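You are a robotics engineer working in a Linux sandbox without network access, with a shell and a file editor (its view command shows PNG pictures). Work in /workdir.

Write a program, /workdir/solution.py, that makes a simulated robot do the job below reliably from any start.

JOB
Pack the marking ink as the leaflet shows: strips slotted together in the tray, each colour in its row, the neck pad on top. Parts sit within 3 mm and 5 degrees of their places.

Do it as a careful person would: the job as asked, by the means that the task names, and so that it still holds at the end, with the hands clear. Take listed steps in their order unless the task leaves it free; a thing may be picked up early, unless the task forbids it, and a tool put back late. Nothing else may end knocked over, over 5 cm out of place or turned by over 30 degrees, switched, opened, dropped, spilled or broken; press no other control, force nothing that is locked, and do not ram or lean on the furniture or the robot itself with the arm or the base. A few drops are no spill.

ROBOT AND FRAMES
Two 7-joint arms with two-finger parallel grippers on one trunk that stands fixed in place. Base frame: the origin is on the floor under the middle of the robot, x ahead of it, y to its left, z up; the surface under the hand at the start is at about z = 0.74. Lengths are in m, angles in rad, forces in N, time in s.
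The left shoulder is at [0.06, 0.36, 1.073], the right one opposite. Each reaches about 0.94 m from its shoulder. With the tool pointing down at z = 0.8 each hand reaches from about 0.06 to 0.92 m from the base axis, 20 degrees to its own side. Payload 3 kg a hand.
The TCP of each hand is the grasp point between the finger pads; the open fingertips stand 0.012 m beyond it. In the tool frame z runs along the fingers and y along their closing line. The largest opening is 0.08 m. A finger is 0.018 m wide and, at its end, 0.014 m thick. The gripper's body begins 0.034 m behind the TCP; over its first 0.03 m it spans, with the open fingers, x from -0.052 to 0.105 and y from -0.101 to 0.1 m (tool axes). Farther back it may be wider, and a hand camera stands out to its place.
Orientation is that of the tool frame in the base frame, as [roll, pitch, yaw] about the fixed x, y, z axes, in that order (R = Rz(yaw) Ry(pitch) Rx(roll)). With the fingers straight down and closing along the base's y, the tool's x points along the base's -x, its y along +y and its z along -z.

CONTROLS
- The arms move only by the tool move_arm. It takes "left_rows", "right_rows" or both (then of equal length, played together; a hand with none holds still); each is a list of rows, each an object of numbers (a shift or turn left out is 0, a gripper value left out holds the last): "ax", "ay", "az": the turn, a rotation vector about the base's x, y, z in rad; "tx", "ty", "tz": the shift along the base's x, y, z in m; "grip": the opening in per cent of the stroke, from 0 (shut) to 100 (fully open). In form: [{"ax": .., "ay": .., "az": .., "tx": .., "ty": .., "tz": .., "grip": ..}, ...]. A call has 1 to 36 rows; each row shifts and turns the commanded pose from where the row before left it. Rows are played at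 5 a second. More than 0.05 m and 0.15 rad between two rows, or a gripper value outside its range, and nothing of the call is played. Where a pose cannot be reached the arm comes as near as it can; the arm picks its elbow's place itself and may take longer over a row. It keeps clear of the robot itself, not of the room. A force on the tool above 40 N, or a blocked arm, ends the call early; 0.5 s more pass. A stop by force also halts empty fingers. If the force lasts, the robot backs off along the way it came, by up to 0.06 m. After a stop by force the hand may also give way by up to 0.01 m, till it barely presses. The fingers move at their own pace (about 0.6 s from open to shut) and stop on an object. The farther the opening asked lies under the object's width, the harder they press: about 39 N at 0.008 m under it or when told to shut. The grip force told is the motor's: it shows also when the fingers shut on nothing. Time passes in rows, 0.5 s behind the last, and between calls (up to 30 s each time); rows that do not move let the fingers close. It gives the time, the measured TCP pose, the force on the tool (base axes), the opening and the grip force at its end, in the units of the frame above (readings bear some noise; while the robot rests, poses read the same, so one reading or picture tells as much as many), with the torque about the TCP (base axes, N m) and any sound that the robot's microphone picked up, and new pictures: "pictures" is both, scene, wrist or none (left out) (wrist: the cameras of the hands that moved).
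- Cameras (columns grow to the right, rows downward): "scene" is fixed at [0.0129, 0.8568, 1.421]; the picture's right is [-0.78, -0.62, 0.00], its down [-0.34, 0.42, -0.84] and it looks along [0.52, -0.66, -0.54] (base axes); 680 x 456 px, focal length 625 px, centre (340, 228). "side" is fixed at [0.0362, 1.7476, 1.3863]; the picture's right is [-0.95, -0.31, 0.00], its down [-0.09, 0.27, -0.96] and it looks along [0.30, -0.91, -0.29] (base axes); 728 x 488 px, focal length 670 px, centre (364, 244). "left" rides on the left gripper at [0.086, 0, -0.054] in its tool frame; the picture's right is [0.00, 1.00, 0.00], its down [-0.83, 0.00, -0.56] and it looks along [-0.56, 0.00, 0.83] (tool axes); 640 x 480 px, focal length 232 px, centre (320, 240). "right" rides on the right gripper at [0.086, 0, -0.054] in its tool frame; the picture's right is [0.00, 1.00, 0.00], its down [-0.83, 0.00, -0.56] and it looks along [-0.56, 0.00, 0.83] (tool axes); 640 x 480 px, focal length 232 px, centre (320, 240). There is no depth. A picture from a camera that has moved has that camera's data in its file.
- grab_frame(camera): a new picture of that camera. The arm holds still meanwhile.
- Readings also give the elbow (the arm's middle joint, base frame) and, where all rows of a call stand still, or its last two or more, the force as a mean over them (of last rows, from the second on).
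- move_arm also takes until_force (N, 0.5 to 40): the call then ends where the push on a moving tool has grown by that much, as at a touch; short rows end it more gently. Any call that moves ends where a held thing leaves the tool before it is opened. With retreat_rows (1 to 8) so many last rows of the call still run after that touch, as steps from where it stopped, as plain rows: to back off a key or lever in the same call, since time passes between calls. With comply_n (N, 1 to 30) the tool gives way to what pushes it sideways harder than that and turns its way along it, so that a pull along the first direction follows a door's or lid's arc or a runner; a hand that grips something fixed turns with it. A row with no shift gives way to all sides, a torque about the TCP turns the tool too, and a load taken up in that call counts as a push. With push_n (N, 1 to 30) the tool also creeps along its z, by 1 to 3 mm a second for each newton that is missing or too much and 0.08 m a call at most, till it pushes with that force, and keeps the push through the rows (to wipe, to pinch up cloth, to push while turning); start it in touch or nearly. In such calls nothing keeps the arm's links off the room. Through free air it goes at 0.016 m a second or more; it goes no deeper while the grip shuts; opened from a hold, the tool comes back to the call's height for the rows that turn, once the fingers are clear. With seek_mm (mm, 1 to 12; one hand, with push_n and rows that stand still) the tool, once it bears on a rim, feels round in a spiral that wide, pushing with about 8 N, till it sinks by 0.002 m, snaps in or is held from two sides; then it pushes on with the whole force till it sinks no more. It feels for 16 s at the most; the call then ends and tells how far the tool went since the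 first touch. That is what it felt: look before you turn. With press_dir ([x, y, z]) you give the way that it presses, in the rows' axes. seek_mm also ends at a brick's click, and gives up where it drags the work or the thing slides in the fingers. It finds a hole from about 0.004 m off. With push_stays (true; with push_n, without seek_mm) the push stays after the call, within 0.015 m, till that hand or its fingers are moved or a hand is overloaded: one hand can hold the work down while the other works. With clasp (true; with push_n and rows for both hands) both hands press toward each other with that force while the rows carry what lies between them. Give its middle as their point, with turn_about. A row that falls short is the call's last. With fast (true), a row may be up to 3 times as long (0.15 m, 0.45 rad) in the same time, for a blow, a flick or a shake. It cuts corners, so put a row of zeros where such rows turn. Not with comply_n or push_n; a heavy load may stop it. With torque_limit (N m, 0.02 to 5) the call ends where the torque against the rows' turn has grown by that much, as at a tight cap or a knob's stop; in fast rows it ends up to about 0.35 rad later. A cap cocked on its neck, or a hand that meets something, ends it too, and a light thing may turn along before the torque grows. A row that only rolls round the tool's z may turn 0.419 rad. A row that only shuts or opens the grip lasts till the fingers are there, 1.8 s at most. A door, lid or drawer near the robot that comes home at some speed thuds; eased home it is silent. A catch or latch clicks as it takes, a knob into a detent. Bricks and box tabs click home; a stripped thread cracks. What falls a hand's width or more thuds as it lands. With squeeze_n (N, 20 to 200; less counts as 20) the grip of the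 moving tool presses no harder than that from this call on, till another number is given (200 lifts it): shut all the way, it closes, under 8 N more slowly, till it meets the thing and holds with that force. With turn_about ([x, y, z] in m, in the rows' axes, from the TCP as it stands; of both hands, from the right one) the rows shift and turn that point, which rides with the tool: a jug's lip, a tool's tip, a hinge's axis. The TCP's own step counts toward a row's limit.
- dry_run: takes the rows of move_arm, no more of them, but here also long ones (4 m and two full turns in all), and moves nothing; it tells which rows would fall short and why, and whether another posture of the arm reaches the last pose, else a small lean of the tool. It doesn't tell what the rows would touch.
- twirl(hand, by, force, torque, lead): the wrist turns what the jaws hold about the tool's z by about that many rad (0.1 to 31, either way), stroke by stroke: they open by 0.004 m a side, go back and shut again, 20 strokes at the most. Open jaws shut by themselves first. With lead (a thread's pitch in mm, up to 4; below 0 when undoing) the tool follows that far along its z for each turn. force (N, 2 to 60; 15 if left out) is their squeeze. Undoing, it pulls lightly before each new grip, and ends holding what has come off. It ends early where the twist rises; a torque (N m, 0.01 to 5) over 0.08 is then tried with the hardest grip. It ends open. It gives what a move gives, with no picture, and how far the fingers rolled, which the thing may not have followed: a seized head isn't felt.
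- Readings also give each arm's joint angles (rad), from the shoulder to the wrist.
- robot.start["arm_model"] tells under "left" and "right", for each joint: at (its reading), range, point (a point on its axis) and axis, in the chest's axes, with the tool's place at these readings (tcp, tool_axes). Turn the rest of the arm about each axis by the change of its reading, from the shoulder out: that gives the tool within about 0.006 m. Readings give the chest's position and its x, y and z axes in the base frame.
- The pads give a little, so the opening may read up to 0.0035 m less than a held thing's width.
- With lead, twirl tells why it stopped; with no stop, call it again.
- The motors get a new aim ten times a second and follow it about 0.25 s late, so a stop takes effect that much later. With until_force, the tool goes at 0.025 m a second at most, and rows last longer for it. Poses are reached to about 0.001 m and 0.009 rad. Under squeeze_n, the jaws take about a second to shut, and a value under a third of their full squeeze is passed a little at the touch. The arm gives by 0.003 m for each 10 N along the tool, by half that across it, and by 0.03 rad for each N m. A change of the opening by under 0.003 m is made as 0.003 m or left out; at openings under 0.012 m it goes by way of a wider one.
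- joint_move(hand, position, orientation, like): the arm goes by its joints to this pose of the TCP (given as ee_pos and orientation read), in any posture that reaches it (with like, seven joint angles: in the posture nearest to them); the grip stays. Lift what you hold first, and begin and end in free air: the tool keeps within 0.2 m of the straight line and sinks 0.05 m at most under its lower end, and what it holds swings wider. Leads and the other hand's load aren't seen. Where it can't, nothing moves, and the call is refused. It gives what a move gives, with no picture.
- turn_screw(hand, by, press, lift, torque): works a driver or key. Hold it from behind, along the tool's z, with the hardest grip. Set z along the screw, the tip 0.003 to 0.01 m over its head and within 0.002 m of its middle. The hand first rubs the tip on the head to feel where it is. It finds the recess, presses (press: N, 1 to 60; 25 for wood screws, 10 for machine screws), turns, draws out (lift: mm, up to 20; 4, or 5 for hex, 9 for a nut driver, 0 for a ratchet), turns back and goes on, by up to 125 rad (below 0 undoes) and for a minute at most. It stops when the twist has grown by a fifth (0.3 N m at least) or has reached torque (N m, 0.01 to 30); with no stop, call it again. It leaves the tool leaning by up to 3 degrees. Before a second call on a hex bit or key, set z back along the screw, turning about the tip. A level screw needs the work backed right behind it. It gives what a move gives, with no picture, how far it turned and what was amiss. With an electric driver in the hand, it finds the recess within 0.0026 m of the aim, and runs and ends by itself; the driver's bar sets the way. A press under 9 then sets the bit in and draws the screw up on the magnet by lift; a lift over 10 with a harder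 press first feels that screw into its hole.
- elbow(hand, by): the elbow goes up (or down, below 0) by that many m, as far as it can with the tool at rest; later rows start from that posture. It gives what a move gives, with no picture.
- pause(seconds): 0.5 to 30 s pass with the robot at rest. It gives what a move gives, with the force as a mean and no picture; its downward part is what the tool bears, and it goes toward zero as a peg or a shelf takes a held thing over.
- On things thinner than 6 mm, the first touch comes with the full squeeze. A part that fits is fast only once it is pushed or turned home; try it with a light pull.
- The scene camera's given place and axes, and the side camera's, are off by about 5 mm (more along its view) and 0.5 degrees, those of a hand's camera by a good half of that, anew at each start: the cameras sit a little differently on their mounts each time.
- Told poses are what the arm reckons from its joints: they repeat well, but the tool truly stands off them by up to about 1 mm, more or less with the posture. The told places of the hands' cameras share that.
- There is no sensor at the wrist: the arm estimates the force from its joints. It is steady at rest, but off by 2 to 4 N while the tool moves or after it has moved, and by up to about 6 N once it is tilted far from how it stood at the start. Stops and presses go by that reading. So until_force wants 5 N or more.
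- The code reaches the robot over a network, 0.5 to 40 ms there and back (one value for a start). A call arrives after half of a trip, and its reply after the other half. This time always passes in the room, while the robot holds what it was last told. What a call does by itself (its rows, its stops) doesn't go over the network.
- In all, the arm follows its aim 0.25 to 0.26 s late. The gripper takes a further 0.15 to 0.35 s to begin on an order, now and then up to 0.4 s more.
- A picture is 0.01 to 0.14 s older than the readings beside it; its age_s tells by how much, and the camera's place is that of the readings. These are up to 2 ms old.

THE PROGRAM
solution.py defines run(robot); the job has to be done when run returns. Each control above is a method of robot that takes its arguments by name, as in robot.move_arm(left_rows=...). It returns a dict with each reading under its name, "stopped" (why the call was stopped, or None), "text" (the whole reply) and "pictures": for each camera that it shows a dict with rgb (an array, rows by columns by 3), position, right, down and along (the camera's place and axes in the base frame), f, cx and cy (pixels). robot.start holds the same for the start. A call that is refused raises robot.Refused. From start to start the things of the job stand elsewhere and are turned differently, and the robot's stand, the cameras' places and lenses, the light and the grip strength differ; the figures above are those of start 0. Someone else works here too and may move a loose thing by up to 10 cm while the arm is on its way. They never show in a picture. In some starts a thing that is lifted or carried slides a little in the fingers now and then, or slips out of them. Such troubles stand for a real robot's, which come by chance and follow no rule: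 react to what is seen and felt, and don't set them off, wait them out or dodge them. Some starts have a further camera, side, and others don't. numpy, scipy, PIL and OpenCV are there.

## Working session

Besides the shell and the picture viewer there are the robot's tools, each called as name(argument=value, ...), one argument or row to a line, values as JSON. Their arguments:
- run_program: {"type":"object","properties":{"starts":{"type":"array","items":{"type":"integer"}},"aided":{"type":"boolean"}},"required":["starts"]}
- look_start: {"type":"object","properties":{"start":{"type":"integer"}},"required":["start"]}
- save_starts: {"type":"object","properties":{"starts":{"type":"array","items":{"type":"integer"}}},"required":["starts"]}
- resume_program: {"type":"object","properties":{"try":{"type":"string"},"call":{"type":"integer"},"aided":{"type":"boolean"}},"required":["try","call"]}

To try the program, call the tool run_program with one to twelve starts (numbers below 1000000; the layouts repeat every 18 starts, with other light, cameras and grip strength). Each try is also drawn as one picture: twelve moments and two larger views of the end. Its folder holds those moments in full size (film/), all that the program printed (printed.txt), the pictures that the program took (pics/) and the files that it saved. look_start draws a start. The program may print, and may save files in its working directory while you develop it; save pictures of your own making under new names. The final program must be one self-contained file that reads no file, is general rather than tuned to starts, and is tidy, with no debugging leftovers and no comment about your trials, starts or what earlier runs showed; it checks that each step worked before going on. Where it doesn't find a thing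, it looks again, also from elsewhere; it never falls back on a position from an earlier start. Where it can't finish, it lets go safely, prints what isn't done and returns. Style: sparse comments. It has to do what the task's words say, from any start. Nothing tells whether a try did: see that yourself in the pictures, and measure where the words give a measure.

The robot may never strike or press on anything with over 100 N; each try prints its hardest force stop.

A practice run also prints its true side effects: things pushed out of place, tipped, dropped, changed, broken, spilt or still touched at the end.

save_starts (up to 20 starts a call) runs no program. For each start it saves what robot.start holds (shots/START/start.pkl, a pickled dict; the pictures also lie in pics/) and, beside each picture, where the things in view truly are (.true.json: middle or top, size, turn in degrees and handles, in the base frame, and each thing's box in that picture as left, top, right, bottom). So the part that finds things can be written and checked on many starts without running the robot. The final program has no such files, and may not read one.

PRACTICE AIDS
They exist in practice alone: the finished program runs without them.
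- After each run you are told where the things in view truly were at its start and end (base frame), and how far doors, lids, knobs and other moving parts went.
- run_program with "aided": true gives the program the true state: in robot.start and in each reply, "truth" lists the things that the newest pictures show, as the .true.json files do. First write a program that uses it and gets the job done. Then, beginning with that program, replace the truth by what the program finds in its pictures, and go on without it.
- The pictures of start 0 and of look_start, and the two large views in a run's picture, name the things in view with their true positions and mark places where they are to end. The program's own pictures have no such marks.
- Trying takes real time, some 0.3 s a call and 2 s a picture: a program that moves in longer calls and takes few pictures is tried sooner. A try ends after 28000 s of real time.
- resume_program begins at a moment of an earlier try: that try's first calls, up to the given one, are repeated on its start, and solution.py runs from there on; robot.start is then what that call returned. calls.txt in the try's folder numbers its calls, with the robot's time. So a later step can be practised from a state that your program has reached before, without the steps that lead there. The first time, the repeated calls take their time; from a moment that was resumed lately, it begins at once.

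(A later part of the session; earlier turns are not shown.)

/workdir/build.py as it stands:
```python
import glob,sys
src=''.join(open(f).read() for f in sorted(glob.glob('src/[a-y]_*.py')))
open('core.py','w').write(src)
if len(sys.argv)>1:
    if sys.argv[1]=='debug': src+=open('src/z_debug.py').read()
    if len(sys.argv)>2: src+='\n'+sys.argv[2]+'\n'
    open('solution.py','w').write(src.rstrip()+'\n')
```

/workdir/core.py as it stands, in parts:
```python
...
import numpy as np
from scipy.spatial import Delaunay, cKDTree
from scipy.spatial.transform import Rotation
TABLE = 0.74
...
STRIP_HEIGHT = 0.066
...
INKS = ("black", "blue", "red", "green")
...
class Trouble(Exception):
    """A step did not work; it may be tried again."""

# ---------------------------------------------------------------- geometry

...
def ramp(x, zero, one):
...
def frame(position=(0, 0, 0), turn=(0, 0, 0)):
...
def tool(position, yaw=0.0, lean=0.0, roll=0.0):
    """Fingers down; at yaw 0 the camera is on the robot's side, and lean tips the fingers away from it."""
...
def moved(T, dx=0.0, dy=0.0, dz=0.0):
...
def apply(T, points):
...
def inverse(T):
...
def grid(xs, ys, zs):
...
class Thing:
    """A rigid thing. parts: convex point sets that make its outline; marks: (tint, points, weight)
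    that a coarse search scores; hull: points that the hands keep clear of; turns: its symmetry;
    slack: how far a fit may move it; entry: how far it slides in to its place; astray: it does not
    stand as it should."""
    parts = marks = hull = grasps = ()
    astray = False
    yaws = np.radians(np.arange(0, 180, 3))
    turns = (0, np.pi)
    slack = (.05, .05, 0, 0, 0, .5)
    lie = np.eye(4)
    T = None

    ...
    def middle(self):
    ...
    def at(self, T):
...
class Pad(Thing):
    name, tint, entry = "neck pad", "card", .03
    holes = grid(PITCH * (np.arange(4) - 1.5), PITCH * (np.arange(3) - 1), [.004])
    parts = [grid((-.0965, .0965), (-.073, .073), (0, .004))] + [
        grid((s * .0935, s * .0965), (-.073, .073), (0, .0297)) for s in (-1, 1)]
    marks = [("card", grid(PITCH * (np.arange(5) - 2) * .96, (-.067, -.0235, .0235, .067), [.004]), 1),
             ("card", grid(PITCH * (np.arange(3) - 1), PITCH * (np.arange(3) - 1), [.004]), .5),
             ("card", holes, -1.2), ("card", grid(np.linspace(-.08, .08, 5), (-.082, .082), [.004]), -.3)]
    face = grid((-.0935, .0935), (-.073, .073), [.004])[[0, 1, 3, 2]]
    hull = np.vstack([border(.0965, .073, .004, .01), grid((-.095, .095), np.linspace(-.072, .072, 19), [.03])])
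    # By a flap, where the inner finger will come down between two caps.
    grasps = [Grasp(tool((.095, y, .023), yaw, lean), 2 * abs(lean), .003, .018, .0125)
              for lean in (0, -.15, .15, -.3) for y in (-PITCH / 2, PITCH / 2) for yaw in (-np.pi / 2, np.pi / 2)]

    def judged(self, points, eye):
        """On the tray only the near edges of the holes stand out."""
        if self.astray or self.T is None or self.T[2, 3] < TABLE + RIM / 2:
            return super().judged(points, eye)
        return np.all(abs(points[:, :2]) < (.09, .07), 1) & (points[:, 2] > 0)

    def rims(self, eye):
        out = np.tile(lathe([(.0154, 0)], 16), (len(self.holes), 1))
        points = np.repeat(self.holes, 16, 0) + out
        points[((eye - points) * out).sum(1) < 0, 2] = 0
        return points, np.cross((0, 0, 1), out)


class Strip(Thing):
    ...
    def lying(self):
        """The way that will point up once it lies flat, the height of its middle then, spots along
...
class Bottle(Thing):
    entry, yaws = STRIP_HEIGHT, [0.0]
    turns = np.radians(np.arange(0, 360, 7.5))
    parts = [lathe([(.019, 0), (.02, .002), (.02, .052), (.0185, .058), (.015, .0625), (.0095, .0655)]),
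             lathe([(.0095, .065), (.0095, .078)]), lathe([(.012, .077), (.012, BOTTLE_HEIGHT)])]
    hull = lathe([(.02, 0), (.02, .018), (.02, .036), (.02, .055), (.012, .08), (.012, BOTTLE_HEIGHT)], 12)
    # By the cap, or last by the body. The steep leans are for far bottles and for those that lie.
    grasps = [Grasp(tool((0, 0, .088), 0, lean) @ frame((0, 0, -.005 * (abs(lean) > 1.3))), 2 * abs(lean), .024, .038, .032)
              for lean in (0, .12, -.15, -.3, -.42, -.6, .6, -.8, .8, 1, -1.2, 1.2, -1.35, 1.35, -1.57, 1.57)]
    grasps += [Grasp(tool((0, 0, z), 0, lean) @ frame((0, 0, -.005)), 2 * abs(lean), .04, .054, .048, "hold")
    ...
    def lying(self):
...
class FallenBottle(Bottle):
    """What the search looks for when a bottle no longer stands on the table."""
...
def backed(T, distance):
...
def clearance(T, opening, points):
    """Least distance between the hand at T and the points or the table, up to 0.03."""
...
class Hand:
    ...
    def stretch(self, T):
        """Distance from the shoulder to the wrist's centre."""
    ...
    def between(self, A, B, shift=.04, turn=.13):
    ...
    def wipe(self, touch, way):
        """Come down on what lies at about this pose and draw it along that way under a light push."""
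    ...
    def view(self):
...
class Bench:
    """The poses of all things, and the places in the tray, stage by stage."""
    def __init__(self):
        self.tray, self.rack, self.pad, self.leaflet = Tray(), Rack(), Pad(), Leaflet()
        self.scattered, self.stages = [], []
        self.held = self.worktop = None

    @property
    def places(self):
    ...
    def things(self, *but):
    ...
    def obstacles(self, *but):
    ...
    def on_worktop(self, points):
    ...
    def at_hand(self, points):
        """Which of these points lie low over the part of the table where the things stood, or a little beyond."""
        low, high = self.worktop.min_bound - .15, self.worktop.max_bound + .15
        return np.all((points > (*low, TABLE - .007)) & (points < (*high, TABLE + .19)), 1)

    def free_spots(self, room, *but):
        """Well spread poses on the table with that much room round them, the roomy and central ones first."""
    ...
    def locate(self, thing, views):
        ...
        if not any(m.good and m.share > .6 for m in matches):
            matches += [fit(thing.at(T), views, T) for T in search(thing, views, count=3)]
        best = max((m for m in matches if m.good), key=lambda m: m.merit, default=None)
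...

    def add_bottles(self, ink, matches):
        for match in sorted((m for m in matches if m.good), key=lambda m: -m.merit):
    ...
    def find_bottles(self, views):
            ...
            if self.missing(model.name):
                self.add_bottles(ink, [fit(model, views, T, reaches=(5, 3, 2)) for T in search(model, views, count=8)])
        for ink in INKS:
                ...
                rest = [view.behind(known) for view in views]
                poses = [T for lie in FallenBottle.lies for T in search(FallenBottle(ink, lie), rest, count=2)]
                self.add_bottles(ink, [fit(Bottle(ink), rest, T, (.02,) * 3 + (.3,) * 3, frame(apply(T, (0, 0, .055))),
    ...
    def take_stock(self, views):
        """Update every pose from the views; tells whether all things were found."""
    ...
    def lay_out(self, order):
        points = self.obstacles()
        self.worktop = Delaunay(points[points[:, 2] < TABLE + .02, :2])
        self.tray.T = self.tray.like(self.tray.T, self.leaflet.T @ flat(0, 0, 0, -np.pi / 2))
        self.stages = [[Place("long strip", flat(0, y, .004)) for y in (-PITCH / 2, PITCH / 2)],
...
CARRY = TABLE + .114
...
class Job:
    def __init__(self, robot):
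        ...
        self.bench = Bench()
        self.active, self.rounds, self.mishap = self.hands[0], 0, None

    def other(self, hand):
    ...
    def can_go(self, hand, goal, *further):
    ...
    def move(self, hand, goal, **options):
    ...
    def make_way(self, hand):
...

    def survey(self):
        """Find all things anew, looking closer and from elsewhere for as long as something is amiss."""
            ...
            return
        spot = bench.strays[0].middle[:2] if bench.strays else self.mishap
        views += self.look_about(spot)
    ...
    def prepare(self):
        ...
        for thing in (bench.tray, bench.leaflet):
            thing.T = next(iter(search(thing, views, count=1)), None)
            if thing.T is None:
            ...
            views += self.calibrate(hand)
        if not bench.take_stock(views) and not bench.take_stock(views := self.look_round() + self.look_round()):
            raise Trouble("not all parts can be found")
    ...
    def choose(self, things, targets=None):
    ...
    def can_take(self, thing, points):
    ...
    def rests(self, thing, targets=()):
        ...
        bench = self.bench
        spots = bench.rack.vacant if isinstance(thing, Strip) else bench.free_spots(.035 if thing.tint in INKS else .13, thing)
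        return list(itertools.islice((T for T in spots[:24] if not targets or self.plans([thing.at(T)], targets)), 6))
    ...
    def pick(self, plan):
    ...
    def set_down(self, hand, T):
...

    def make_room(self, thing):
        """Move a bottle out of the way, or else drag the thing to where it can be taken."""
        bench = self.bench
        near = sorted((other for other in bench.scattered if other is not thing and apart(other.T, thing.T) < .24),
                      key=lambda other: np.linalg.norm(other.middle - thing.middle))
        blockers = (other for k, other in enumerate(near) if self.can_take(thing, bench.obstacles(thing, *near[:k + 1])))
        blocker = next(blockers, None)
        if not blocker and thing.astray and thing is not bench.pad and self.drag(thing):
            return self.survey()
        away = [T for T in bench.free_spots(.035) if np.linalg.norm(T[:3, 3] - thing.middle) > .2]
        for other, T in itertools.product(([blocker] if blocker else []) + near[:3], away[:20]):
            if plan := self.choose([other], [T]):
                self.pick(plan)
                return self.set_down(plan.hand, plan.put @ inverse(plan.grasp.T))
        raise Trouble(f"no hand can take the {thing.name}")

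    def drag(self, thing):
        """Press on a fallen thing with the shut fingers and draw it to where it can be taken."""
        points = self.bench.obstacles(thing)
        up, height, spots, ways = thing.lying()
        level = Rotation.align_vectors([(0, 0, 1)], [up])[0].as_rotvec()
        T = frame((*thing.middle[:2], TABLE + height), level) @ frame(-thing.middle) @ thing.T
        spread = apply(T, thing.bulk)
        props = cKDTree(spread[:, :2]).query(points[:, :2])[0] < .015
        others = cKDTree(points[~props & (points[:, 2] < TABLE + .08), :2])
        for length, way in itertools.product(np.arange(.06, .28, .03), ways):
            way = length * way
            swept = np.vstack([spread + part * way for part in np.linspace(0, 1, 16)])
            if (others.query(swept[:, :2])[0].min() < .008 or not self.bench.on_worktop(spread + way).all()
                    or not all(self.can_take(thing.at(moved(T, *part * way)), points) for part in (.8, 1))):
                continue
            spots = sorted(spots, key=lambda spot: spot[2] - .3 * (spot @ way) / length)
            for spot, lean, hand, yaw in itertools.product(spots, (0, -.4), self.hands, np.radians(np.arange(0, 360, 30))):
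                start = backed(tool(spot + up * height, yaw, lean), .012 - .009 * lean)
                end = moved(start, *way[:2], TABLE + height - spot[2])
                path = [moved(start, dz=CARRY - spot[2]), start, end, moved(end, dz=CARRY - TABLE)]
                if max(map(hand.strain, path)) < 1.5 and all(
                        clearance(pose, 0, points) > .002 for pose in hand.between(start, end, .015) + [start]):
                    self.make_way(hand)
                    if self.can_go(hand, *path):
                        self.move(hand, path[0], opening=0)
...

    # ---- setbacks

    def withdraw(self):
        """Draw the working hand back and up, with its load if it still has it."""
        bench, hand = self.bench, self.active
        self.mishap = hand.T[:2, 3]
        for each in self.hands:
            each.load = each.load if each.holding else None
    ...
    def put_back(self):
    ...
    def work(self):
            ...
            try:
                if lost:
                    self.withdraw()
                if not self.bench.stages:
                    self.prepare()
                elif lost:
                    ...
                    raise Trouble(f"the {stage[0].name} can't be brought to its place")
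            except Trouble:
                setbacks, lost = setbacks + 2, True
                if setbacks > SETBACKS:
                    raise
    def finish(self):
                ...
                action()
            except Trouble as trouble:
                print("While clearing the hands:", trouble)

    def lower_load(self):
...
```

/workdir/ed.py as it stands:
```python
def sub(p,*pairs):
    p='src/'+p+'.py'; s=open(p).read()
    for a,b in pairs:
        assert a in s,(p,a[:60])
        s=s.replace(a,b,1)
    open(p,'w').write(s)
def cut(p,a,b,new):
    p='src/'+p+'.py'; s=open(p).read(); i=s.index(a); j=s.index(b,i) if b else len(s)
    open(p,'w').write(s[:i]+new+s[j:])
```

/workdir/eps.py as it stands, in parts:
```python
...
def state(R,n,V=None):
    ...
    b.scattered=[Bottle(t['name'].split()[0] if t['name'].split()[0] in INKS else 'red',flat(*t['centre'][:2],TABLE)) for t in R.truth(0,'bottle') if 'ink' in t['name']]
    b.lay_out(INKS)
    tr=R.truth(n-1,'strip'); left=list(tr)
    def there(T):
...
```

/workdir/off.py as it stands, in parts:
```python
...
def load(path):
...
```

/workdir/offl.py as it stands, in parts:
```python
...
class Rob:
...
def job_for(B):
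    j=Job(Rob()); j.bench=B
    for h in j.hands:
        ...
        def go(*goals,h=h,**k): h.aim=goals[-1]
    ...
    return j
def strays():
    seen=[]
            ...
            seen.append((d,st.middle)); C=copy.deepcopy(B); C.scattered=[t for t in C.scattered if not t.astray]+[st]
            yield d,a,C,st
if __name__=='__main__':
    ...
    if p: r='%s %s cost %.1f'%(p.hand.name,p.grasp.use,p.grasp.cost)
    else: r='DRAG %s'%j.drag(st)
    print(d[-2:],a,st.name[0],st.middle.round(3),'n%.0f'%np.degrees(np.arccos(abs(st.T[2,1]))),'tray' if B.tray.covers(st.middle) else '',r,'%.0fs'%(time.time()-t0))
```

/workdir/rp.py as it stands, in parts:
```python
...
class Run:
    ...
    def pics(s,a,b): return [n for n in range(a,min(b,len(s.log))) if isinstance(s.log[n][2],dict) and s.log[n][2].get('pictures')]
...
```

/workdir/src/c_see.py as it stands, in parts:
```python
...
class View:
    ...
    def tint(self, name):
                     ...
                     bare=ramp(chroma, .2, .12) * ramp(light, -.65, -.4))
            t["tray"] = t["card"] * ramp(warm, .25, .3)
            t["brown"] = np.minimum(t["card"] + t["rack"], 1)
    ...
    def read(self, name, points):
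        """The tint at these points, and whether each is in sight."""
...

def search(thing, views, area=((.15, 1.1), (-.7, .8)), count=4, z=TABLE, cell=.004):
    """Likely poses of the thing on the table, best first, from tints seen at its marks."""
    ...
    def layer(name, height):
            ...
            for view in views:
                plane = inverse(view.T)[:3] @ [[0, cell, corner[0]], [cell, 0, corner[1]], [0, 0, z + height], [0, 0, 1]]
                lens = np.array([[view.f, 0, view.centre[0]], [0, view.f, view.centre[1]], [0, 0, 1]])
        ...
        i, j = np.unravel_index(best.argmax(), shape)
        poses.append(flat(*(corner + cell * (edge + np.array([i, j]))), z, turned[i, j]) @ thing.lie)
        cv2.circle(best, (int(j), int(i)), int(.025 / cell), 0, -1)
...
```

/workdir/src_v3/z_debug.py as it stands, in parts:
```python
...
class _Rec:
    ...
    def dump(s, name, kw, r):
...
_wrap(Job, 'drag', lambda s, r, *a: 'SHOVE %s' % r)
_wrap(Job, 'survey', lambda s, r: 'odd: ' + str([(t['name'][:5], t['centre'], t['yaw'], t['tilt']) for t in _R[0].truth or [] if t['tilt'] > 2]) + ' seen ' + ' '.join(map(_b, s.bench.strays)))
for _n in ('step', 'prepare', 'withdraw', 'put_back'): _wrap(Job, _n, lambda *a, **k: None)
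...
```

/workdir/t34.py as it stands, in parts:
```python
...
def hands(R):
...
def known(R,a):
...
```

View /workdir/v/a.png

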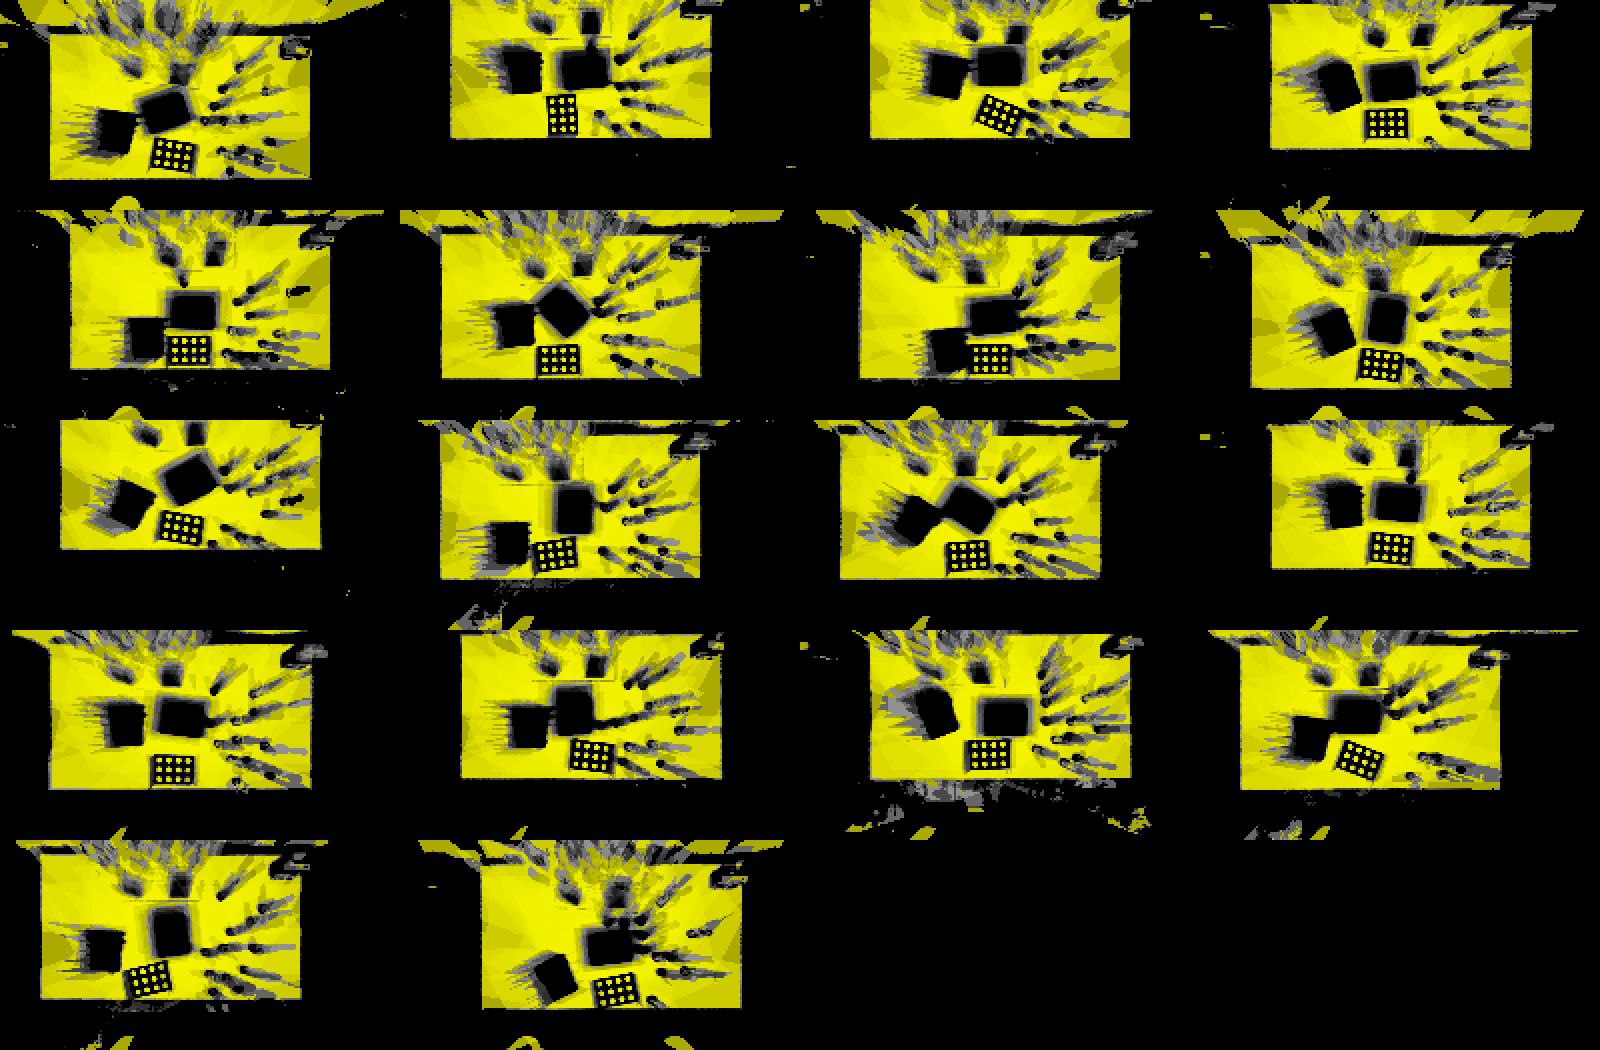

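```bash
cd /workdir && python - <<'E'
from ed import *
sub('a_geom',('from scipy.spatial import Delaunay','from scipy import ndimage\nfrom scipy.spatial import Delaunay'))
sub('c_see',('''            t["tray"] =''','''            t["pale"] = t["bare"] * ramp(light, -.45, -.3)
            t["tray"] ='''))
sub('e_job',('''        points = self.obstacles()
        self.worktop = Delaunay(points[points[:, 2] < TABLE + .02, :2])
''',''),
('''    def add_bottles''','''    def find_worktop(self, views):
        """The part of the table that is within reach: the largest pale area at its height."""
        xs, ys = np.arange(.1, .93, .01), np.arange(-1, 1, .01)
        spots = grid(xs, ys, [TABLE])
        tint, seen = np.swapaxes([view.read("pale", spots) for view in views], 0, 1)
        pale = ((tint * seen).sum(0) > .6 * (seen.sum(0) + .5)).reshape(len(xs), len(ys))
        labels, count = ndimage.label(ndimage.binary_opening(pale, iterations=2))
        if not count:
            raise Trouble("the table is not in sight")
        self.worktop = Delaunay(spots[labels.ravel() == np.bincount(labels[labels > 0]).argmax(), :2])

    def add_bottles'''),
('''        """Which of these points lie low over the part of the table where the things stood, or a little beyond."""
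        low, high = self.worktop.min_bound - .15, self.worktop.max_bound + .15
''','''        """Which of these points lie low over the table, or a little beyond its edge."""
        low, high = self.worktop.min_bound - .06, self.worktop.max_bound + .06
'''))
sub('f_job',('''        if not bench.take_stock(views) and not bench.take_stock(views := ''','''        bench.find_worktop(views)
        if not bench.take_stock(views) and not bench.take_stock(views := '''))
E
python build.py; cat > lay.py <<'E'
from eps import *
ds=['008_start%d'%s for s in (1,2,3,5,6,7,8,9,10,11,12,13)]+['010_start%d'%s for s in (14,15,16,17)]+['007_start0','007_start4']
out={}
for d in ds:
    R=Run(d); V=[R.view(n) for n in R.pics(1,17)]; B=Bench(); B.find_worktop(V); ok=B.take_stock(V); B.lay_out(INKS)
    out[int(d.split('start')[1])]=B; print(d[9:],ok,B.worktop.min_bound.round(2),B.worktop.max_bound.round(2),end='; ')
pickle.dump(out,open('layouts.pkl','wb'))
E
python lay.py; python - <<'E'
s=open('/workdir/offl.py').read()
s=s.replace("            yield d,a,C,st","            C.worktop=LAY[int(d.split('start')[1])%18].worktop\n            yield d,a,C,st").replace("def strays","LAY=pickle.load(open('layouts.pkl','rb'))\ndef strays")
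open('/workdir/offl.py','w').write(s)
s=open('/workdir/eps.py').read()
s=s.replace("    b.lay_out(INKS)\n","    b.lay_out(INKS); b.worktop=pickle.load(open('layouts.pkl','rb'))[int(R.d.split('start')[1])%18].worktop\n")
open('/workdir/eps.py','w').write(s)
E
python offl.py | grep DRAG
```

```text
1 True [ 0.22 -0.54] [0.92 0.16]; 2 True [ 0.42 -0.54] [0.92 0.12]; 3 True [ 0.42 -0.64] [0.92 0.65]; 5 True [ 0.37 -0.4 ] [0.72 0.65]; 6 True [ 0.31 -0.64] [0.92 0.09]; 7 True [0.27 0.14] [0.92 0.79]; 8 True [ 0.27 -0.21] [0.92 0.7 ]; 9 True [0.22 0.12] [0.92 0.74]; 10 True [0.46 0.15] [0.92 0.7 ]; 11 True [0.31 0.24] [0.92 0.8 ]; 12 True [0.31 0.15] [0.92 0.8 ]; 13 True [ 0.37 -0.64] [0.92 0.64]; 14 True [ 0.31 -0.54] [0.92 0.75]; 15 True [0.37 0.08] [0.92 0.69]; 16 True [ 0.36 -0.2 ] [0.92 0.65]; 17 True [ 0.32 -0.49] [0.92 0.24]; 0 True [0.31 0.16] [0.92 0.79]; 4 True [ 0.27 -0.7 ] [0.92 0.59]; 32 59 s [0.57  0.245 0.763] n37  DRAG True 0s
31 155 l [0.793 0.261 0.754] n4  DRAG False 0s
30 189 s [0.556 0.278 0.743] n1  DRAG False 0s
```

```bash
cd /workdir && python - <<'E'
from ed import *
cut('e_job','        labels, count = ndimage','    def add_bottles','''        labels = ndimage.label(ndimage.binary_opening(pale, iterations=2))[0].ravel()
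        large = (labels > 0) & (np.bincount(labels)[labels] > 200)
        if not large.any():
            raise Trouble("the table is not in sight")
        self.worktop = Delaunay(spots[large, :2])

''')
sub('e_job',('the largest pale area at its height','the large pale areas at its height'))
E
python build.py; python lay.py;  python offl.py | grep DRAG
```

```text
1 True [ 0.21 -0.54] [0.92 0.75]; 2 True [ 0.42 -0.54] [0.92 0.75]; 3 True [ 0.42 -0.64] [0.92 0.65]; 5 True [ 0.37 -0.65] [0.92 0.65]; 6 True [ 0.31 -0.64] [0.92 0.65]; 7 True [ 0.27 -0.49] [0.92 0.79]; 8 True [ 0.26 -0.59] [0.92 0.7 ]; 9 True [ 0.22 -0.55] [0.92 0.74]; 10 True [ 0.46 -0.59] [0.92 0.7 ]; 11 True [ 0.31 -0.49] [0.92 0.8 ]; 12 True [ 0.31 -0.49] [0.92 0.8 ]; 13 True [ 0.37 -0.64] [0.92 0.64]; 14 True [ 0.31 -0.54] [0.92 0.75]; 15 True [ 0.37 -0.6 ] [0.92 0.69]; 16 True [ 0.36 -0.64] [0.92 0.65]; 17 True [ 0.31 -0.49] [0.92 0.8 ]; 0 True [ 0.31 -0.49] [0.92 0.79]; 4 True [ 0.27 -0.7 ] [0.92 0.59]; 32 59 s [0.57  0.245 0.763] n37  DRAG True 0s
31 155 l [0.793 0.261 0.754] n4  DRAG False 0s
30 189 s [0.556 0.278 0.743] n1  DRAG False 0s
```

```bash
cd /workdir && cat > t42.py <<'E'
from offl import *
for d,a,B,thing in strays():
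    if (d,a) not in (('015_start31',155),('015_start30',189)) or job_for(B).choose([thing]): continue
    self=job_for(B); points = self.bench.obstacles(thing)
    up, height, spots, ways = thing.lying()
    level = Rotation.align_vectors([(0, 0, 1)], [up])[0].as_rotvec()
    T = frame((*thing.middle[:2], TABLE + height), level) @ frame(-thing.middle) @ thing.T
    spread = apply(T, thing.bulk)
    props = cKDTree(spread[:, :2]).query(points[:, :2])[0] < .015
    others = cKDTree(points[~props & (points[:, 2] < TABLE + .08), :2])
    for way in ways:
        o=''
        for length in np.arange(.06, .28, .03):
            w=length*way; swept = np.vstack([spread + part * w for part in np.linspace(0, 1, 16)])
            o+='c' if others.query(swept[:, :2])[0].min() < .008 else 'w' if not B.on_worktop(spread + w).all() else 't' if not all(self.can_take(thing.at(moved(T, *part * w)), points) for part in (.8, 1)) else '+'
        if o!='c'*8: print(d,way.round(2),o)
    print([ (round(1000*max(clearance(backed(tool(spot + up * height, yaw, lean), .012 - .009 * lean),0,points) for yaw in np.radians(np.arange(0,360,30)) for lean in (0,-.4))),round(min(h.stretch(backed(tool(spot + up * height, yaw, lean), .012 - .009 * lean)) for h in self.hands for yaw in np.radians(np.arange(0,360,30)) for lean in (0,-.4)),2)) for spot in spots])
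E
python t42.py
```

```text
[(11, np.float64(0.57)), (1, np.float64(0.56)), (0, np.float64(0.54)), (13, np.float64(0.59)), (11, np.float64(0.57)), (-2, np.float64(0.56)), (14, np.float64(0.61)), (13, np.float64(0.59)), (4, np.float64(0.58)), (9, np.float64(0.63)), (15, np.float64(0.61)), (11, np.float64(0.6)), (-6, np.float64(0.65)), (-6, np.float64(0.63)), (-3, np.float64(0.62))]
[(5, np.float64(0.32)), (3, np.float64(0.33)), (5, np.float64(0.34)), (-1, np.float64(0.34)), (-5, np.float64(0.35)), (3, np.float64(0.36)), (-10, np.float64(0.36)), (-11, np.float64(0.37)), (-7, np.float64(0.38)), (-11, np.float64(0.39)), (-11, np.float64(0.39)), (-11, np.float64(0.4)), (-11, np.float64(0.41)), (-11, np.float64(0.41)), (-7, np.float64(0.42))]
```

```bash
cd /workdir && sed -n '/^56 129s survey/,/^9[5-9]/p' runs/015_start30/dbg.txt | grep -v locate | cut -c1-170; python rp.py 015_start30 60 80
```

```text
56 129s survey odd: [('long ', [0.675, 0.272, 0.779], 155.0, 22)] seen lon0.676,0.271!z0.780,t23,h-103
58 141s choose == right long strip grasp 1.50 lean -0.40/-0.40 roll -0.42 pick 0.696 put 0.000
59 147s refresh long strip (0.6792,0.2845,0.7493,154.7) s0.94 c0.00 h188 d0.9
61 150s feel 0.0 F[1.4, 0.2, -3.3]
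61 150s refresh long strip (0.6769,0.2845,0.7493,154.5) s0.92 c0.00 h305 d2.3
65 157s check_grasp long strip s1.00 c0.00 h94 [-0.7 1.0 0.0 0.0 0.0 2.4] w2.5 true [-0.3 -0.7 0.5] tilt 1
65 157s refresh strip rack (0.5977,0.4165,0.7400,-124.1) s0.83 c0.00 h273 d3.0
67 162s feel 0.0 F[0.2, -3.0, 1.1]
69 165s set_down RELAY (0.6282,0.3939,0.7520,-123.4)
72 173s choose == left long strip grasp 0.00 lean -0.00/-0.00 roll 0.00 pick 0.487 put 0.560
73 176s refresh strip rack (0.5982,0.4193,0.7400,-123.0) s0.78 c0.01 h391 d2.9
75 179s feel 0.0 F[0.0, -0.3, 0.6]
75 179s refresh strip rack (0.5979,0.4200,0.7400,-122.8) s0.79 c0.07 h315 d0.8
78 188s check_grasp long strip s0.85 c0.02 h40 [2.6 -0.6 -0.0 0.0 0.0 -2.4] w2.9 true [-1.7 0.2 -12.2] tilt 10
78 188s refresh tray (0.6450,0.1543,0.7400,-122.5) s0.86 c0.00 h190 d1.4
80 192s feel 32.2 F[-0.9, -0.2, 1.6]
!! TROUBLE 80 192.4 step the long strip does not go down to its place
86 208s take_stock True 
86 208s survey odd: [('long ', [0.329, 0.5, 1.109], 180.0, 15)] seen 
89 216s check_grasp long strip s1.00 c0.00 h58 [0.5 -0.7 0.0 -0.0 -0.0 -2.0] w2.9 true [-2.8 -0.1 -12.3] tilt 15
89 216s refresh strip rack (0.5970,0.4192,0.7400,-123.0) s0.83 c0.01 h275 d1.9
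91 222s feel 0.0 F[0.0, 1.4, 5.5]
93 225s set_down RELAY (0.6299,0.3992,0.7520,57.0)
94 225s choose == left long strip grasp 0.00 lean -0.00/-0.00 roll 0.00 pick 0.487 put 0.562
95 226s refresh strip rack (0.5977,0.4190,0.7400,-122.7) s0.84 c0.03 h378 d0.7
```

View /workdir/v/a.png

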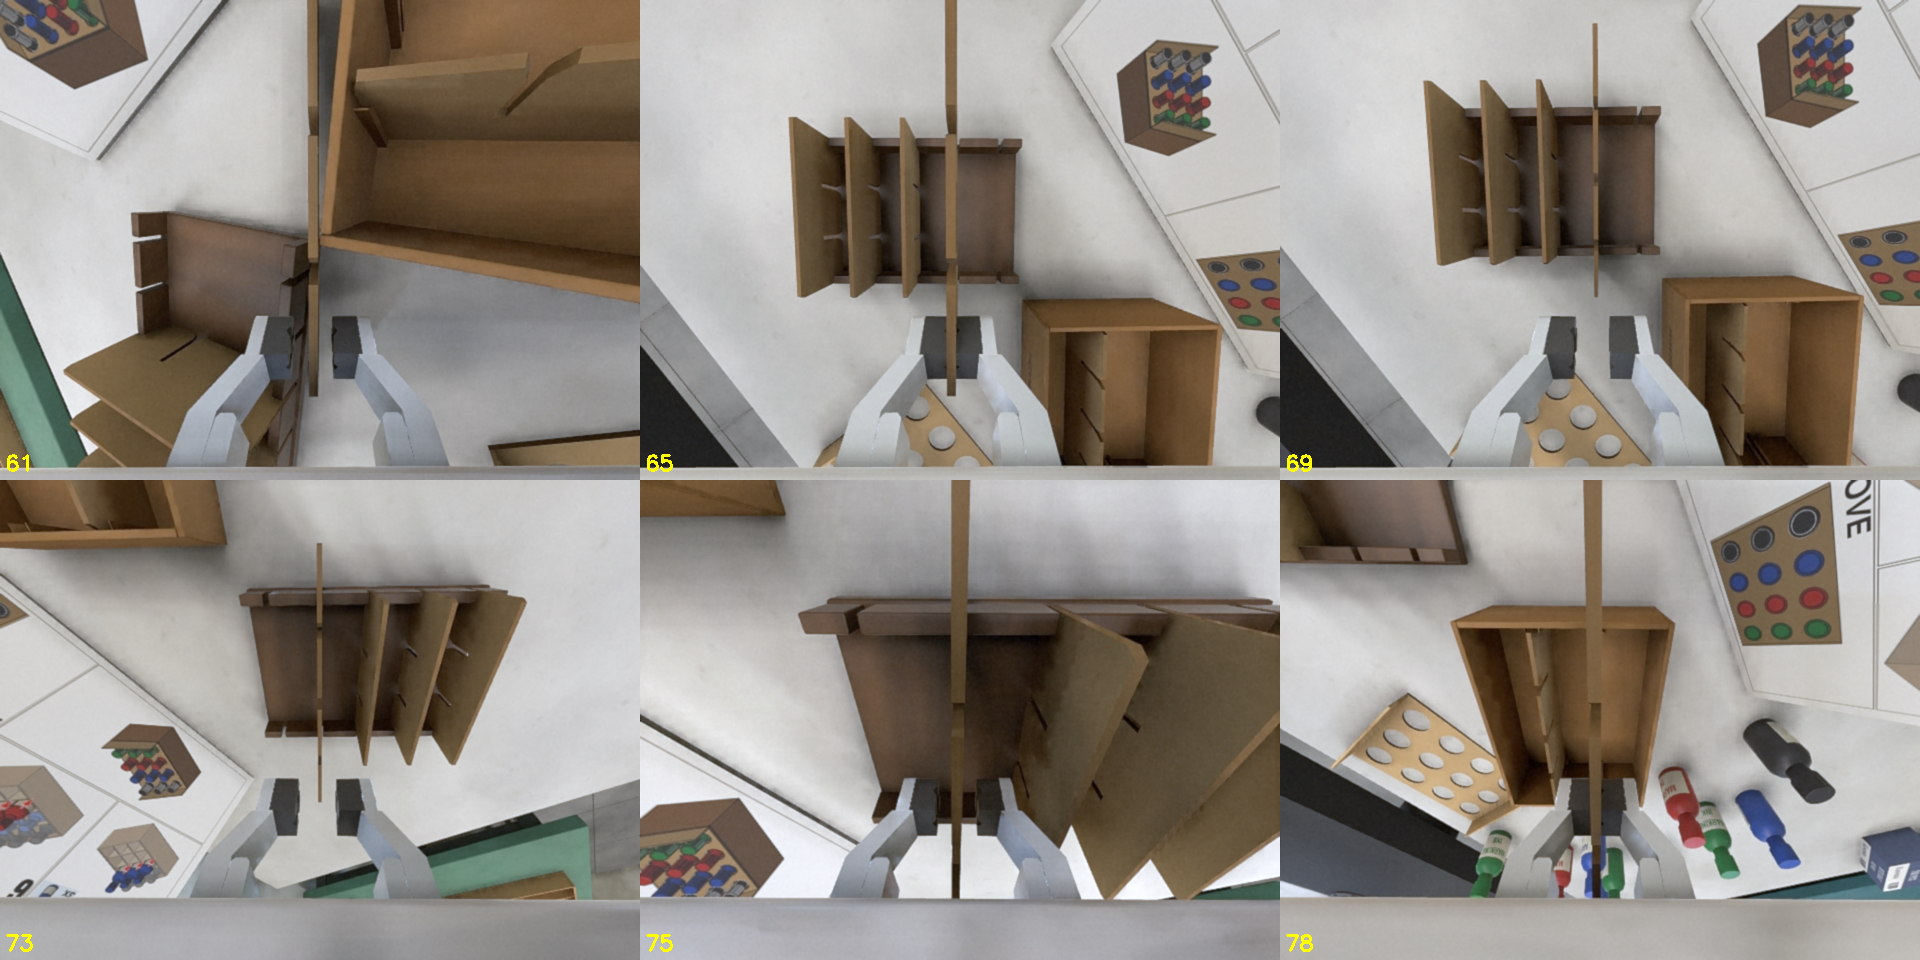

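```bash
cd /workdir && python - <<'E'
from ed import *
cut('f_job','    def make_room','    # ---- setbacks','''    def make_room(self, thing):
        """Move something out of the way, or drag the thing to where it can be taken."""
        bench = self.bench
        movable = [other for other in bench.loose if other is not thing and not isinstance(other, Strip)]
        gaps = [np.linalg.norm(other.middle - thing.middle) for other in movable]
        near = [movable[k] for k in np.argsort(gaps) if gaps[k] < .2]
        blockers = [other for k, other in enumerate(near) if self.can_take(thing, bench.obstacles(thing, *near[:k + 1]))]
        if not (any(self.set_aside(other, thing) for other in blockers[:1]) or self.drag(thing, 0)
                or any(self.set_aside(other, thing) for other in near[:3]) or self.drag(thing, .4)):
            raise Stuck(f"no hand can take the {thing.name}")

    def set_aside(self, other, thing):
        spots = self.bench.free_spots(other.room, other)
        for T in [T for T in spots if np.linalg.norm(T[:3, 3] - thing.middle) > .18 + other.room][:20]:
            if plan := self.choose([other], [T]):
                self.pick(plan)
                self.set_down(plan.hand, plan.put @ inverse(plan.grasp.T))
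                return True
        return False

    def drags(self, thing, points, rubbing):
        """Shifts that bring a fallen thing to where it can be taken; that part of it may rub on other things."""
        up, height, _, ways = thing.lying()
        level = Rotation.align_vectors([(0, 0, 1)], [up])[0].as_rotvec()
        T = frame((*thing.middle[:2], TABLE + height), level) @ frame(-thing.middle) @ thing.T
        area = apply(T, thing.bulk)
        props = cKDTree(area[:, :2]).query(points[:, :2])[0] < .012
        others = cKDTree(points[~props & (points[:, 2] < TABLE + .08), :2])
        options = []
        for shift in (length * way for length in np.arange(.04, .28, .03) for way in ways):
            swept = area + np.linspace(0, 1, 24)[:, None, None] * shift
            rubbed = np.mean(others.query(swept[..., :2])[0].min(0) < .008)
            if rubbed <= rubbing and self.bench.on_worktop(area + shift).all():
                options.append((rubbed, shift))
        return (shift for _, shift in sorted(options, key=lambda option: option[0])
                if all(self.can_take(thing.at(moved(T, *part * shift)), points) for part in (.8, 1)))

    def drag(self, thing, rubbing):
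        """Press on a fallen thing with the shut fingers and draw it over the table."""
        if not thing.astray or thing is self.bench.pad:
            return False
        points = self.bench.obstacles(thing)
        up, height, spots, _ = thing.lying()
        for shift in itertools.islice(self.drags(thing, points, rubbing), 8):
            spots = sorted(spots, key=lambda spot: spot[2] - .3 * (spot @ shift) / np.linalg.norm(shift))
            for spot, lean, hand, yaw in itertools.product(spots, (0, -.4), self.hands, np.radians(np.arange(0, 360, 30))):
                start = backed(tool(spot + up * height, yaw, lean), .012 - .009 * lean)
                end = moved(start, *shift[:2], TABLE + height - spot[2])
                path = [moved(start, dz=CARRY - spot[2]), start, end, moved(end, dz=CARRY - TABLE)]
                if max(map(hand.strain, path)) < 1.5 and all(
                        clearance(pose, 0, points) > .002 for pose in [start] + hand.between(start, end, .015)):
                    self.make_way(hand)
                    if self.can_go(hand, *path):
                        self.move(hand, path[0], opening=0)
                        hand.wipe(start, shift)
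                        hand.go(moved(hand.aim, dz=path[3][2, 3] - hand.aim[2, 3]))
                        self.survey((thing.middle + shift)[:2])
                        return True
        return False

''')
sub('a_geom',('''# ---------------------------------------------------------------- geometry''','''class Stuck(Trouble):
    """No way to go on is known."""


# ---------------------------------------------------------------- geometry'''))
sub('b_things',('name, tint, entry = "neck pad", "card", .03','name, tint, entry, room = "neck pad", "card", .03, .13'),
('entry, yaws = STRIP_HEIGHT, [0.0]','entry, room, yaws = STRIP_HEIGHT, .035, [0.0]'),
('entry: how far it slides in to its place; astray: it does not\n    stand as it should."""','entry: how far it slides in to its place; room: how much\n    free table it needs round its middle; astray: it does not stand as it should."""'))
sub('f_job',('bench.free_spots(.035 if thing.tint in INKS else .13, thing)','bench.free_spots(thing.room, thing)'),
('def survey(self):','def survey(self, spot):'),
('spot = bench.strays[0].middle[:2] if bench.strays else self.mishap','spot = bench.strays[0].middle[:2] if bench.strays else spot'),
('''                if lost:
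                    self.withdraw()
''','''                if lost:
                    spot = self.active.T[:2, 3]
                    self.withdraw()
'''),
('self.survey()\n                    self.put_back()','self.survey(spot)\n                    self.put_back()'),
('        self.mishap = hand.T[:2, 3]\n',''),
('self.active, self.rounds, self.mishap = self.hands[0], 0, None','self.active, self.rounds = self.hands[0], 0'),
('''            except Trouble:
                setbacks, lost = setbacks + 2, True
''','''            except Trouble as trouble:
                setbacks, lost = setbacks + (6 if isinstance(trouble, Stuck) else 2), True
'''))
sub('z_debug',("lambda s, r: 'odd: '","lambda s, r, spot: 'odd: '"))
E
python build.py; sed -i 's/j.drag(st)/(j.drag(st,0) or j.drag(st,.4) and "dirty")/; s/j=Job(Rob()); j.bench=B/j=Job(Rob()); j.bench=B; j.survey=lambda s:None/' offl.py; python offl.py | grep DRAG; sed -n '/^1[78][0-9] /,/^23[0-9] /p' runs/012_start15/dbg.txt | grep -v "locate\|refresh\|feel" | cut -c1-200 | head -20; cat t31.py
```

```text
32 59 s [0.57  0.245 0.763] n37  DRAG True 0s
31 155 l [0.793 0.261 0.754] n4  DRAG dirty 1s
30 189 s [0.556 0.278 0.743] n1  DRAG dirty 2s
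172 431s take_stock True blu0.598,-0.383 blu0.637,-0.072 blu0.821,-0.208 red0.532,-0.248 red0.685,-0.360 red0.623,-0.001 gre0.519,-0.137 gre0.436,-0.294 gre0.445,-0.107 bla0.698,-0.235!z0.759,t88,h-17
172 431s survey odd: [('black', [0.698, -0.234, 0.76], -86.0, 90)] seen bla0.698,-0.235!z0.759,t88,h-176
172 431s shift RELAY False bla0.698,-0.235!z0.759,t88,h-176
173 431s choose == right black bottle grasp 1.35 lean -0.18/-0.22 roll 0.13 pick 0.504 put 0.591
179 465s check_grasp black bottle s0.84 c0.05 h97 [-1.5 -0.4 0.7 1.5 33.6 -4.3] w23.1 true [-0.1 0.4 -1.0] tilt 92
183 472s shift RELAY True bla0.628,-0.190!z0.760,t90,h-0
184 472s choose == right black bottle grasp 1.00 lean -0.57/1.00 roll -0.00 pick 0.671 put 0.271
!! TROUBLE 185 479.3 shift the black bottle is not where it was
191 495s take_stock False blu0.598,-0.383 blu0.821,-0.208 blu0.636,-0.073 red0.685,-0.360 red0.532,-0.248 gre0.446,-0.108 gre0.518,-0.137 gre0.436,-0.294 bla0.774,0.674!z0.843,t45,h-135
196 515s take_stock False blu0.598,-0.383 blu0.821,-0.208 blu0.636,-0.073 red0.685,-0.360 red0.532,-0.248 gre0.446,-0.108 gre0.518,-0.137 gre0.436,-0.294 bla0.670,-0.601!z0.802,t29,h81
207 556s take_stock False blu0.636,-0.072 blu0.598,-0.383 blu0.820,-0.209 red0.622,-0.000 red0.685,-0.360 red0.532,-0.248 gre0.444,-0.107 gre0.517,-0.137 gre0.436,-0.294
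!! TROUBLE 207 556.3 survey not all parts can be found
212 582s take_stock False blu0.598,-0.383 blu0.821,-0.208 blu0.636,-0.073 red0.685,-0.360 red0.531,-0.248 gre0.446,-0.108 gre0.518,-0.137 gre0.436,-0.295 bla0.666,-0.586!z0.847,t29,h84
217 602s take_stock False blu0.598,-0.383 blu0.821,-0.208 blu0.636,-0.073 red0.685,-0.360 red0.531,-0.248 gre0.436,-0.295 gre0.446,-0.108 gre0.518,-0.137 bla0.769,0.666!z0.860,t48,h-139
227 637s take_stock True blu0.598,-0.383 blu0.636,-0.072 blu0.821,-0.208 red0.685,-0.360 red0.622,-0.000 red0.531,-0.248 gre0.444,-0.108 gre0.517,-0.137 gre0.436,-0.294 bla0.769,0.666!z0.860,t48,h-139
227 637s survey odd: [('black', [0.628, -0.169, 0.76], -91.0, 90)] seen bla0.769,0.666!z0.860,t48,h-139
228 637s choose == left black bottle grasp 0.00 lean 0.83/-0.00 roll 0.00 pick 0.547 put 0.621
!! TROUBLE 229 654.2 step the black bottle is not where it was
from rp import *
import time
for d,a,b in (('008_start1',84,96),('008_start5',172,184),('008_start7',146,158),('008_start10',150,162)):
    R=Run(d); vs=[R.view(n) for n in R.pics(a,b+1)]
    for sub in (vs[:4],):
        B=Bench(); B.rack.strips=[]; t0=time.time(); tr=R.truth(b); 
        B.locate(B.tray,sub); B.locate(B.leaflet,sub)
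        B.lay_out(INKS)
        for p in B.places:
            c=apply(B.tray.T@p.at,(0,0,.048))
            if 'strip' in p.name: p.part=Strip('long' in p.name)
            elif 'bottle' in p.name and any(np.linalg.norm(c-t['centre'])<.01 and 'bottle' in t['name'] and 'tray' not in t['name'] for t in tr): p.part=Bottle(p.name.split()[0])
        ok=B.take_stock(sub)
        print(d,len(sub),ok,{k:B.missing(k) for k in PARTS if B.missing(k)},B.pad.T is not None,round(time.time()-t0,1),[(b_.tint,b_.middle.round(3).tolist(),np.degrees(np.arccos(b_.T[2,2])).round(),np.degrees(np.arctan2(b_.T[1,2],b_.T[0,2])).round()) for b_ in B.bottles if not b_.upright],[(t['centre'],t['yaw']) for t in tr if t['tilt']>5])
```

```bash
cd /workdir && python - <<'E'
from ed import *
sub('c_see',('def search(thing, views, area=((.15, 1.1), (-.7, .8)), count=4, z=TABLE, cell=.004):','def search(thing, views, area, count, cell=.004):'),
('[0, 0, z + height], [0, 0, 1]]','[0, 0, TABLE + height], [0, 0, 1]]'),('np.array([i, j]))), z, turned','np.array([i, j]))), TABLE, turned'))
sub('e_job',('''        self.held = self.worktop = None
''','''        self.held = self.worktop = None
        self.area = np.array([(.15, 1.1), (-.7, .8)])
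'''),
('search(thing, views, count=3)','search(thing, views, self.area, 3)'),
('for T in search(model, views, count=8)])','for T in search(model, views, self.area, 8)])'),
('search(FallenBottle(ink, lie), rest, count=2)','search(FallenBottle(ink, lie), rest, self.area, 2)'),
('''        self.worktop = Delaunay(spots[large, :2])
''','''        self.worktop = Delaunay(spots[large, :2])
        self.area = np.c_[self.worktop.min_bound, self.worktop.max_bound + (.08, 0)]
'''),
('''        low, high = self.worktop.min_bound - .06, self.worktop.max_bound + .06
        return np.all((points > (*low, TABLE - .007)) & (points < (*high, TABLE + .19)), 1)''','''        low, high = self.area.T
        return np.all((points > (*low - .06, TABLE - .007)) & (points < (*high + .06, TABLE + .19)), 1)'''))
sub('f_job',('search(thing, views, count=1)','search(thing, views, bench.area, 1)'))
E
python build.py; python lay.py >/dev/null; grep -H "survey odd" runs/01[02]*/dbg.txt | grep -v "odd: \[\]" | cut -c1-130 | sed 's/dbg.txt//' ; grep -H "TROUBLE" runs/01[02]*/dbg.txt | cut -c1-90 | sed 's/dbg.txt//' | head -40
```

```text
runs/012_start10/:155 340s survey odd: [('blue ', [0.622, -0.116, 0.76], 148.0, 90)] seen blu0.621,-0.115!z0.761,t90,h58
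runs/012_start10/:173 389s survey odd: [('blue ', [0.622, -0.116, 0.76], 148.0, 90)] seen blu0.621,-0.115!z0.761,t90,h58
runs/012_start10/:192 443s survey odd: [('blue ', [0.598, -0.114, 1.002], -48.0, 17), ('blue ', [0.622, -0.116, 0.76], 148.
runs/012_start15/:97 206s survey odd: [('black', [0.342, -0.499, 1.083], -177.0, 17)] seen 
runs/012_start15/:116 255s survey odd: [('black', [0.698, -0.234, 0.76], -86.0, 90)] seen bla0.698,-0.235!z0.759,t88,h-176
runs/012_start15/:144 337s survey odd: [('black', [0.773, 0.089, 0.79], 27.0, 29), ('black', [0.698, -0.234, 0.76], -86.0, 
runs/012_start15/:172 431s survey odd: [('black', [0.698, -0.234, 0.76], -86.0, 90)] seen bla0.698,-0.235!z0.759,t88,h-176
runs/012_start15/:227 637s survey odd: [('black', [0.628, -0.169, 0.76], -91.0, 90)] seen bla0.769,0.666!z0.860,t48,h-139
runs/012_start15/:249 727s survey odd: [('black', [0.628, -0.169, 0.76], -91.0, 90)] seen bla0.762,0.662!z0.877,t50,h-136
runs/012_start17/:176 372s survey odd: [('red m', [0.345, -0.499, 1.083], 179.0, 25)] seen 
runs/012_start7/:110 232s survey odd: [('black', [0.346, -0.5, 1.083], -36.0, 24)] seen 
runs/012_start7/:170 377s survey odd: [('blue ', [0.401, 0.004, 0.76], 63.0, 90)] seen blu0.401,0.003!z0.760,t90,h153
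runs/012_start10/:!! TROUBLE 109 237.8 step the black bottle is not where it was
runs/012_start10/:!! TROUBLE 144 311.8 step stopped in row 6 (left hand): the held 
runs/012_start10/:!! TROUBLE 161 354.9 step stopped in row 4 (right hand): the held
runs/012_start10/:!! TROUBLE 181 409.1 step the arm fell short
runs/012_start12/:!! TROUBLE 68 150.1 step stopped in row 9 (left hand): the held t
runs/012_start12/:!! TROUBLE 92 216.9 survey not all parts can be found
runs/012_start12/:!! TROUBLE 114 286.1 survey not all parts can be found
runs/012_start12/:!! TROUBLE 136 357.0 survey not all parts can be found
runs/012_start12/:!! TROUBLE 158 424.0 survey not all parts can be found
runs/012_start12/:!! TROUBLE 180 492.9 survey not all parts can be found
runs/012_start12/:!! TROUBLE 202 563.1 survey not all parts can be found
runs/012_start12/:!! TROUBLE 224 632.7 survey not all parts can be found
runs/012_start15/:!! TROUBLE 92 187.9 step the arm fell short
runs/012_start15/:!! TROUBLE 105 223.1 step the black bottle is not where it was
runs/012_start15/:!! TROUBLE 127 281.1 seated the tray is not where it was
runs/012_start15/:!! TROUBLE 160 394.3 shift the black bottle is not where it was
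runs/012_start15/:!! TROUBLE 185 479.3 shift the black bottle is not where it was
runs/012_start15/:!! TROUBLE 207 556.3 survey not all parts can be found
runs/012_start15/:!! TROUBLE 229 654.2 step the black bottle is not where it was
runs/012_start15/:!! TROUBLE 251 745.8 step the black bottle is not where it was
runs/012_start15/:!! TROUBLE 271 820.0 survey not all parts can be found
runs/012_start15/:!! TROUBLE 293 900.9 survey not all parts can be found
runs/012_start16/:!! TROUBLE 200 367.4 step stopped in row 4 (right hand): the held
runs/012_start17/:!! TROUBLE 170 353.6 step the red bottle does not go down to its 
runs/012_start17/:!! TROUBLE 184 387.9 step the red bottle is not where it was
runs/012_start2/:!! TROUBLE 188 379.3 step the red bottle is not where it was
runs/012_start7/:!! TROUBLE 104 214.3 step the black bottle does not go down to its
runs/012_start7/:!! TROUBLE 118 249.7 step the black bottle is not where it was
runs/012_start7/:!! TROUBLE 153 327.5 step stopped in row 4 (left hand): the held t
runs/012_start7/:!! TROUBLE 207 461.0 step the blue bottle is not where it was
runs/012_start7/:!! TROUBLE 308 650.6 step the neck pad does not sit right
runs/012_start7/:!! TROUBLE 329 697.2 seated the neck pad does not show on the tray
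```

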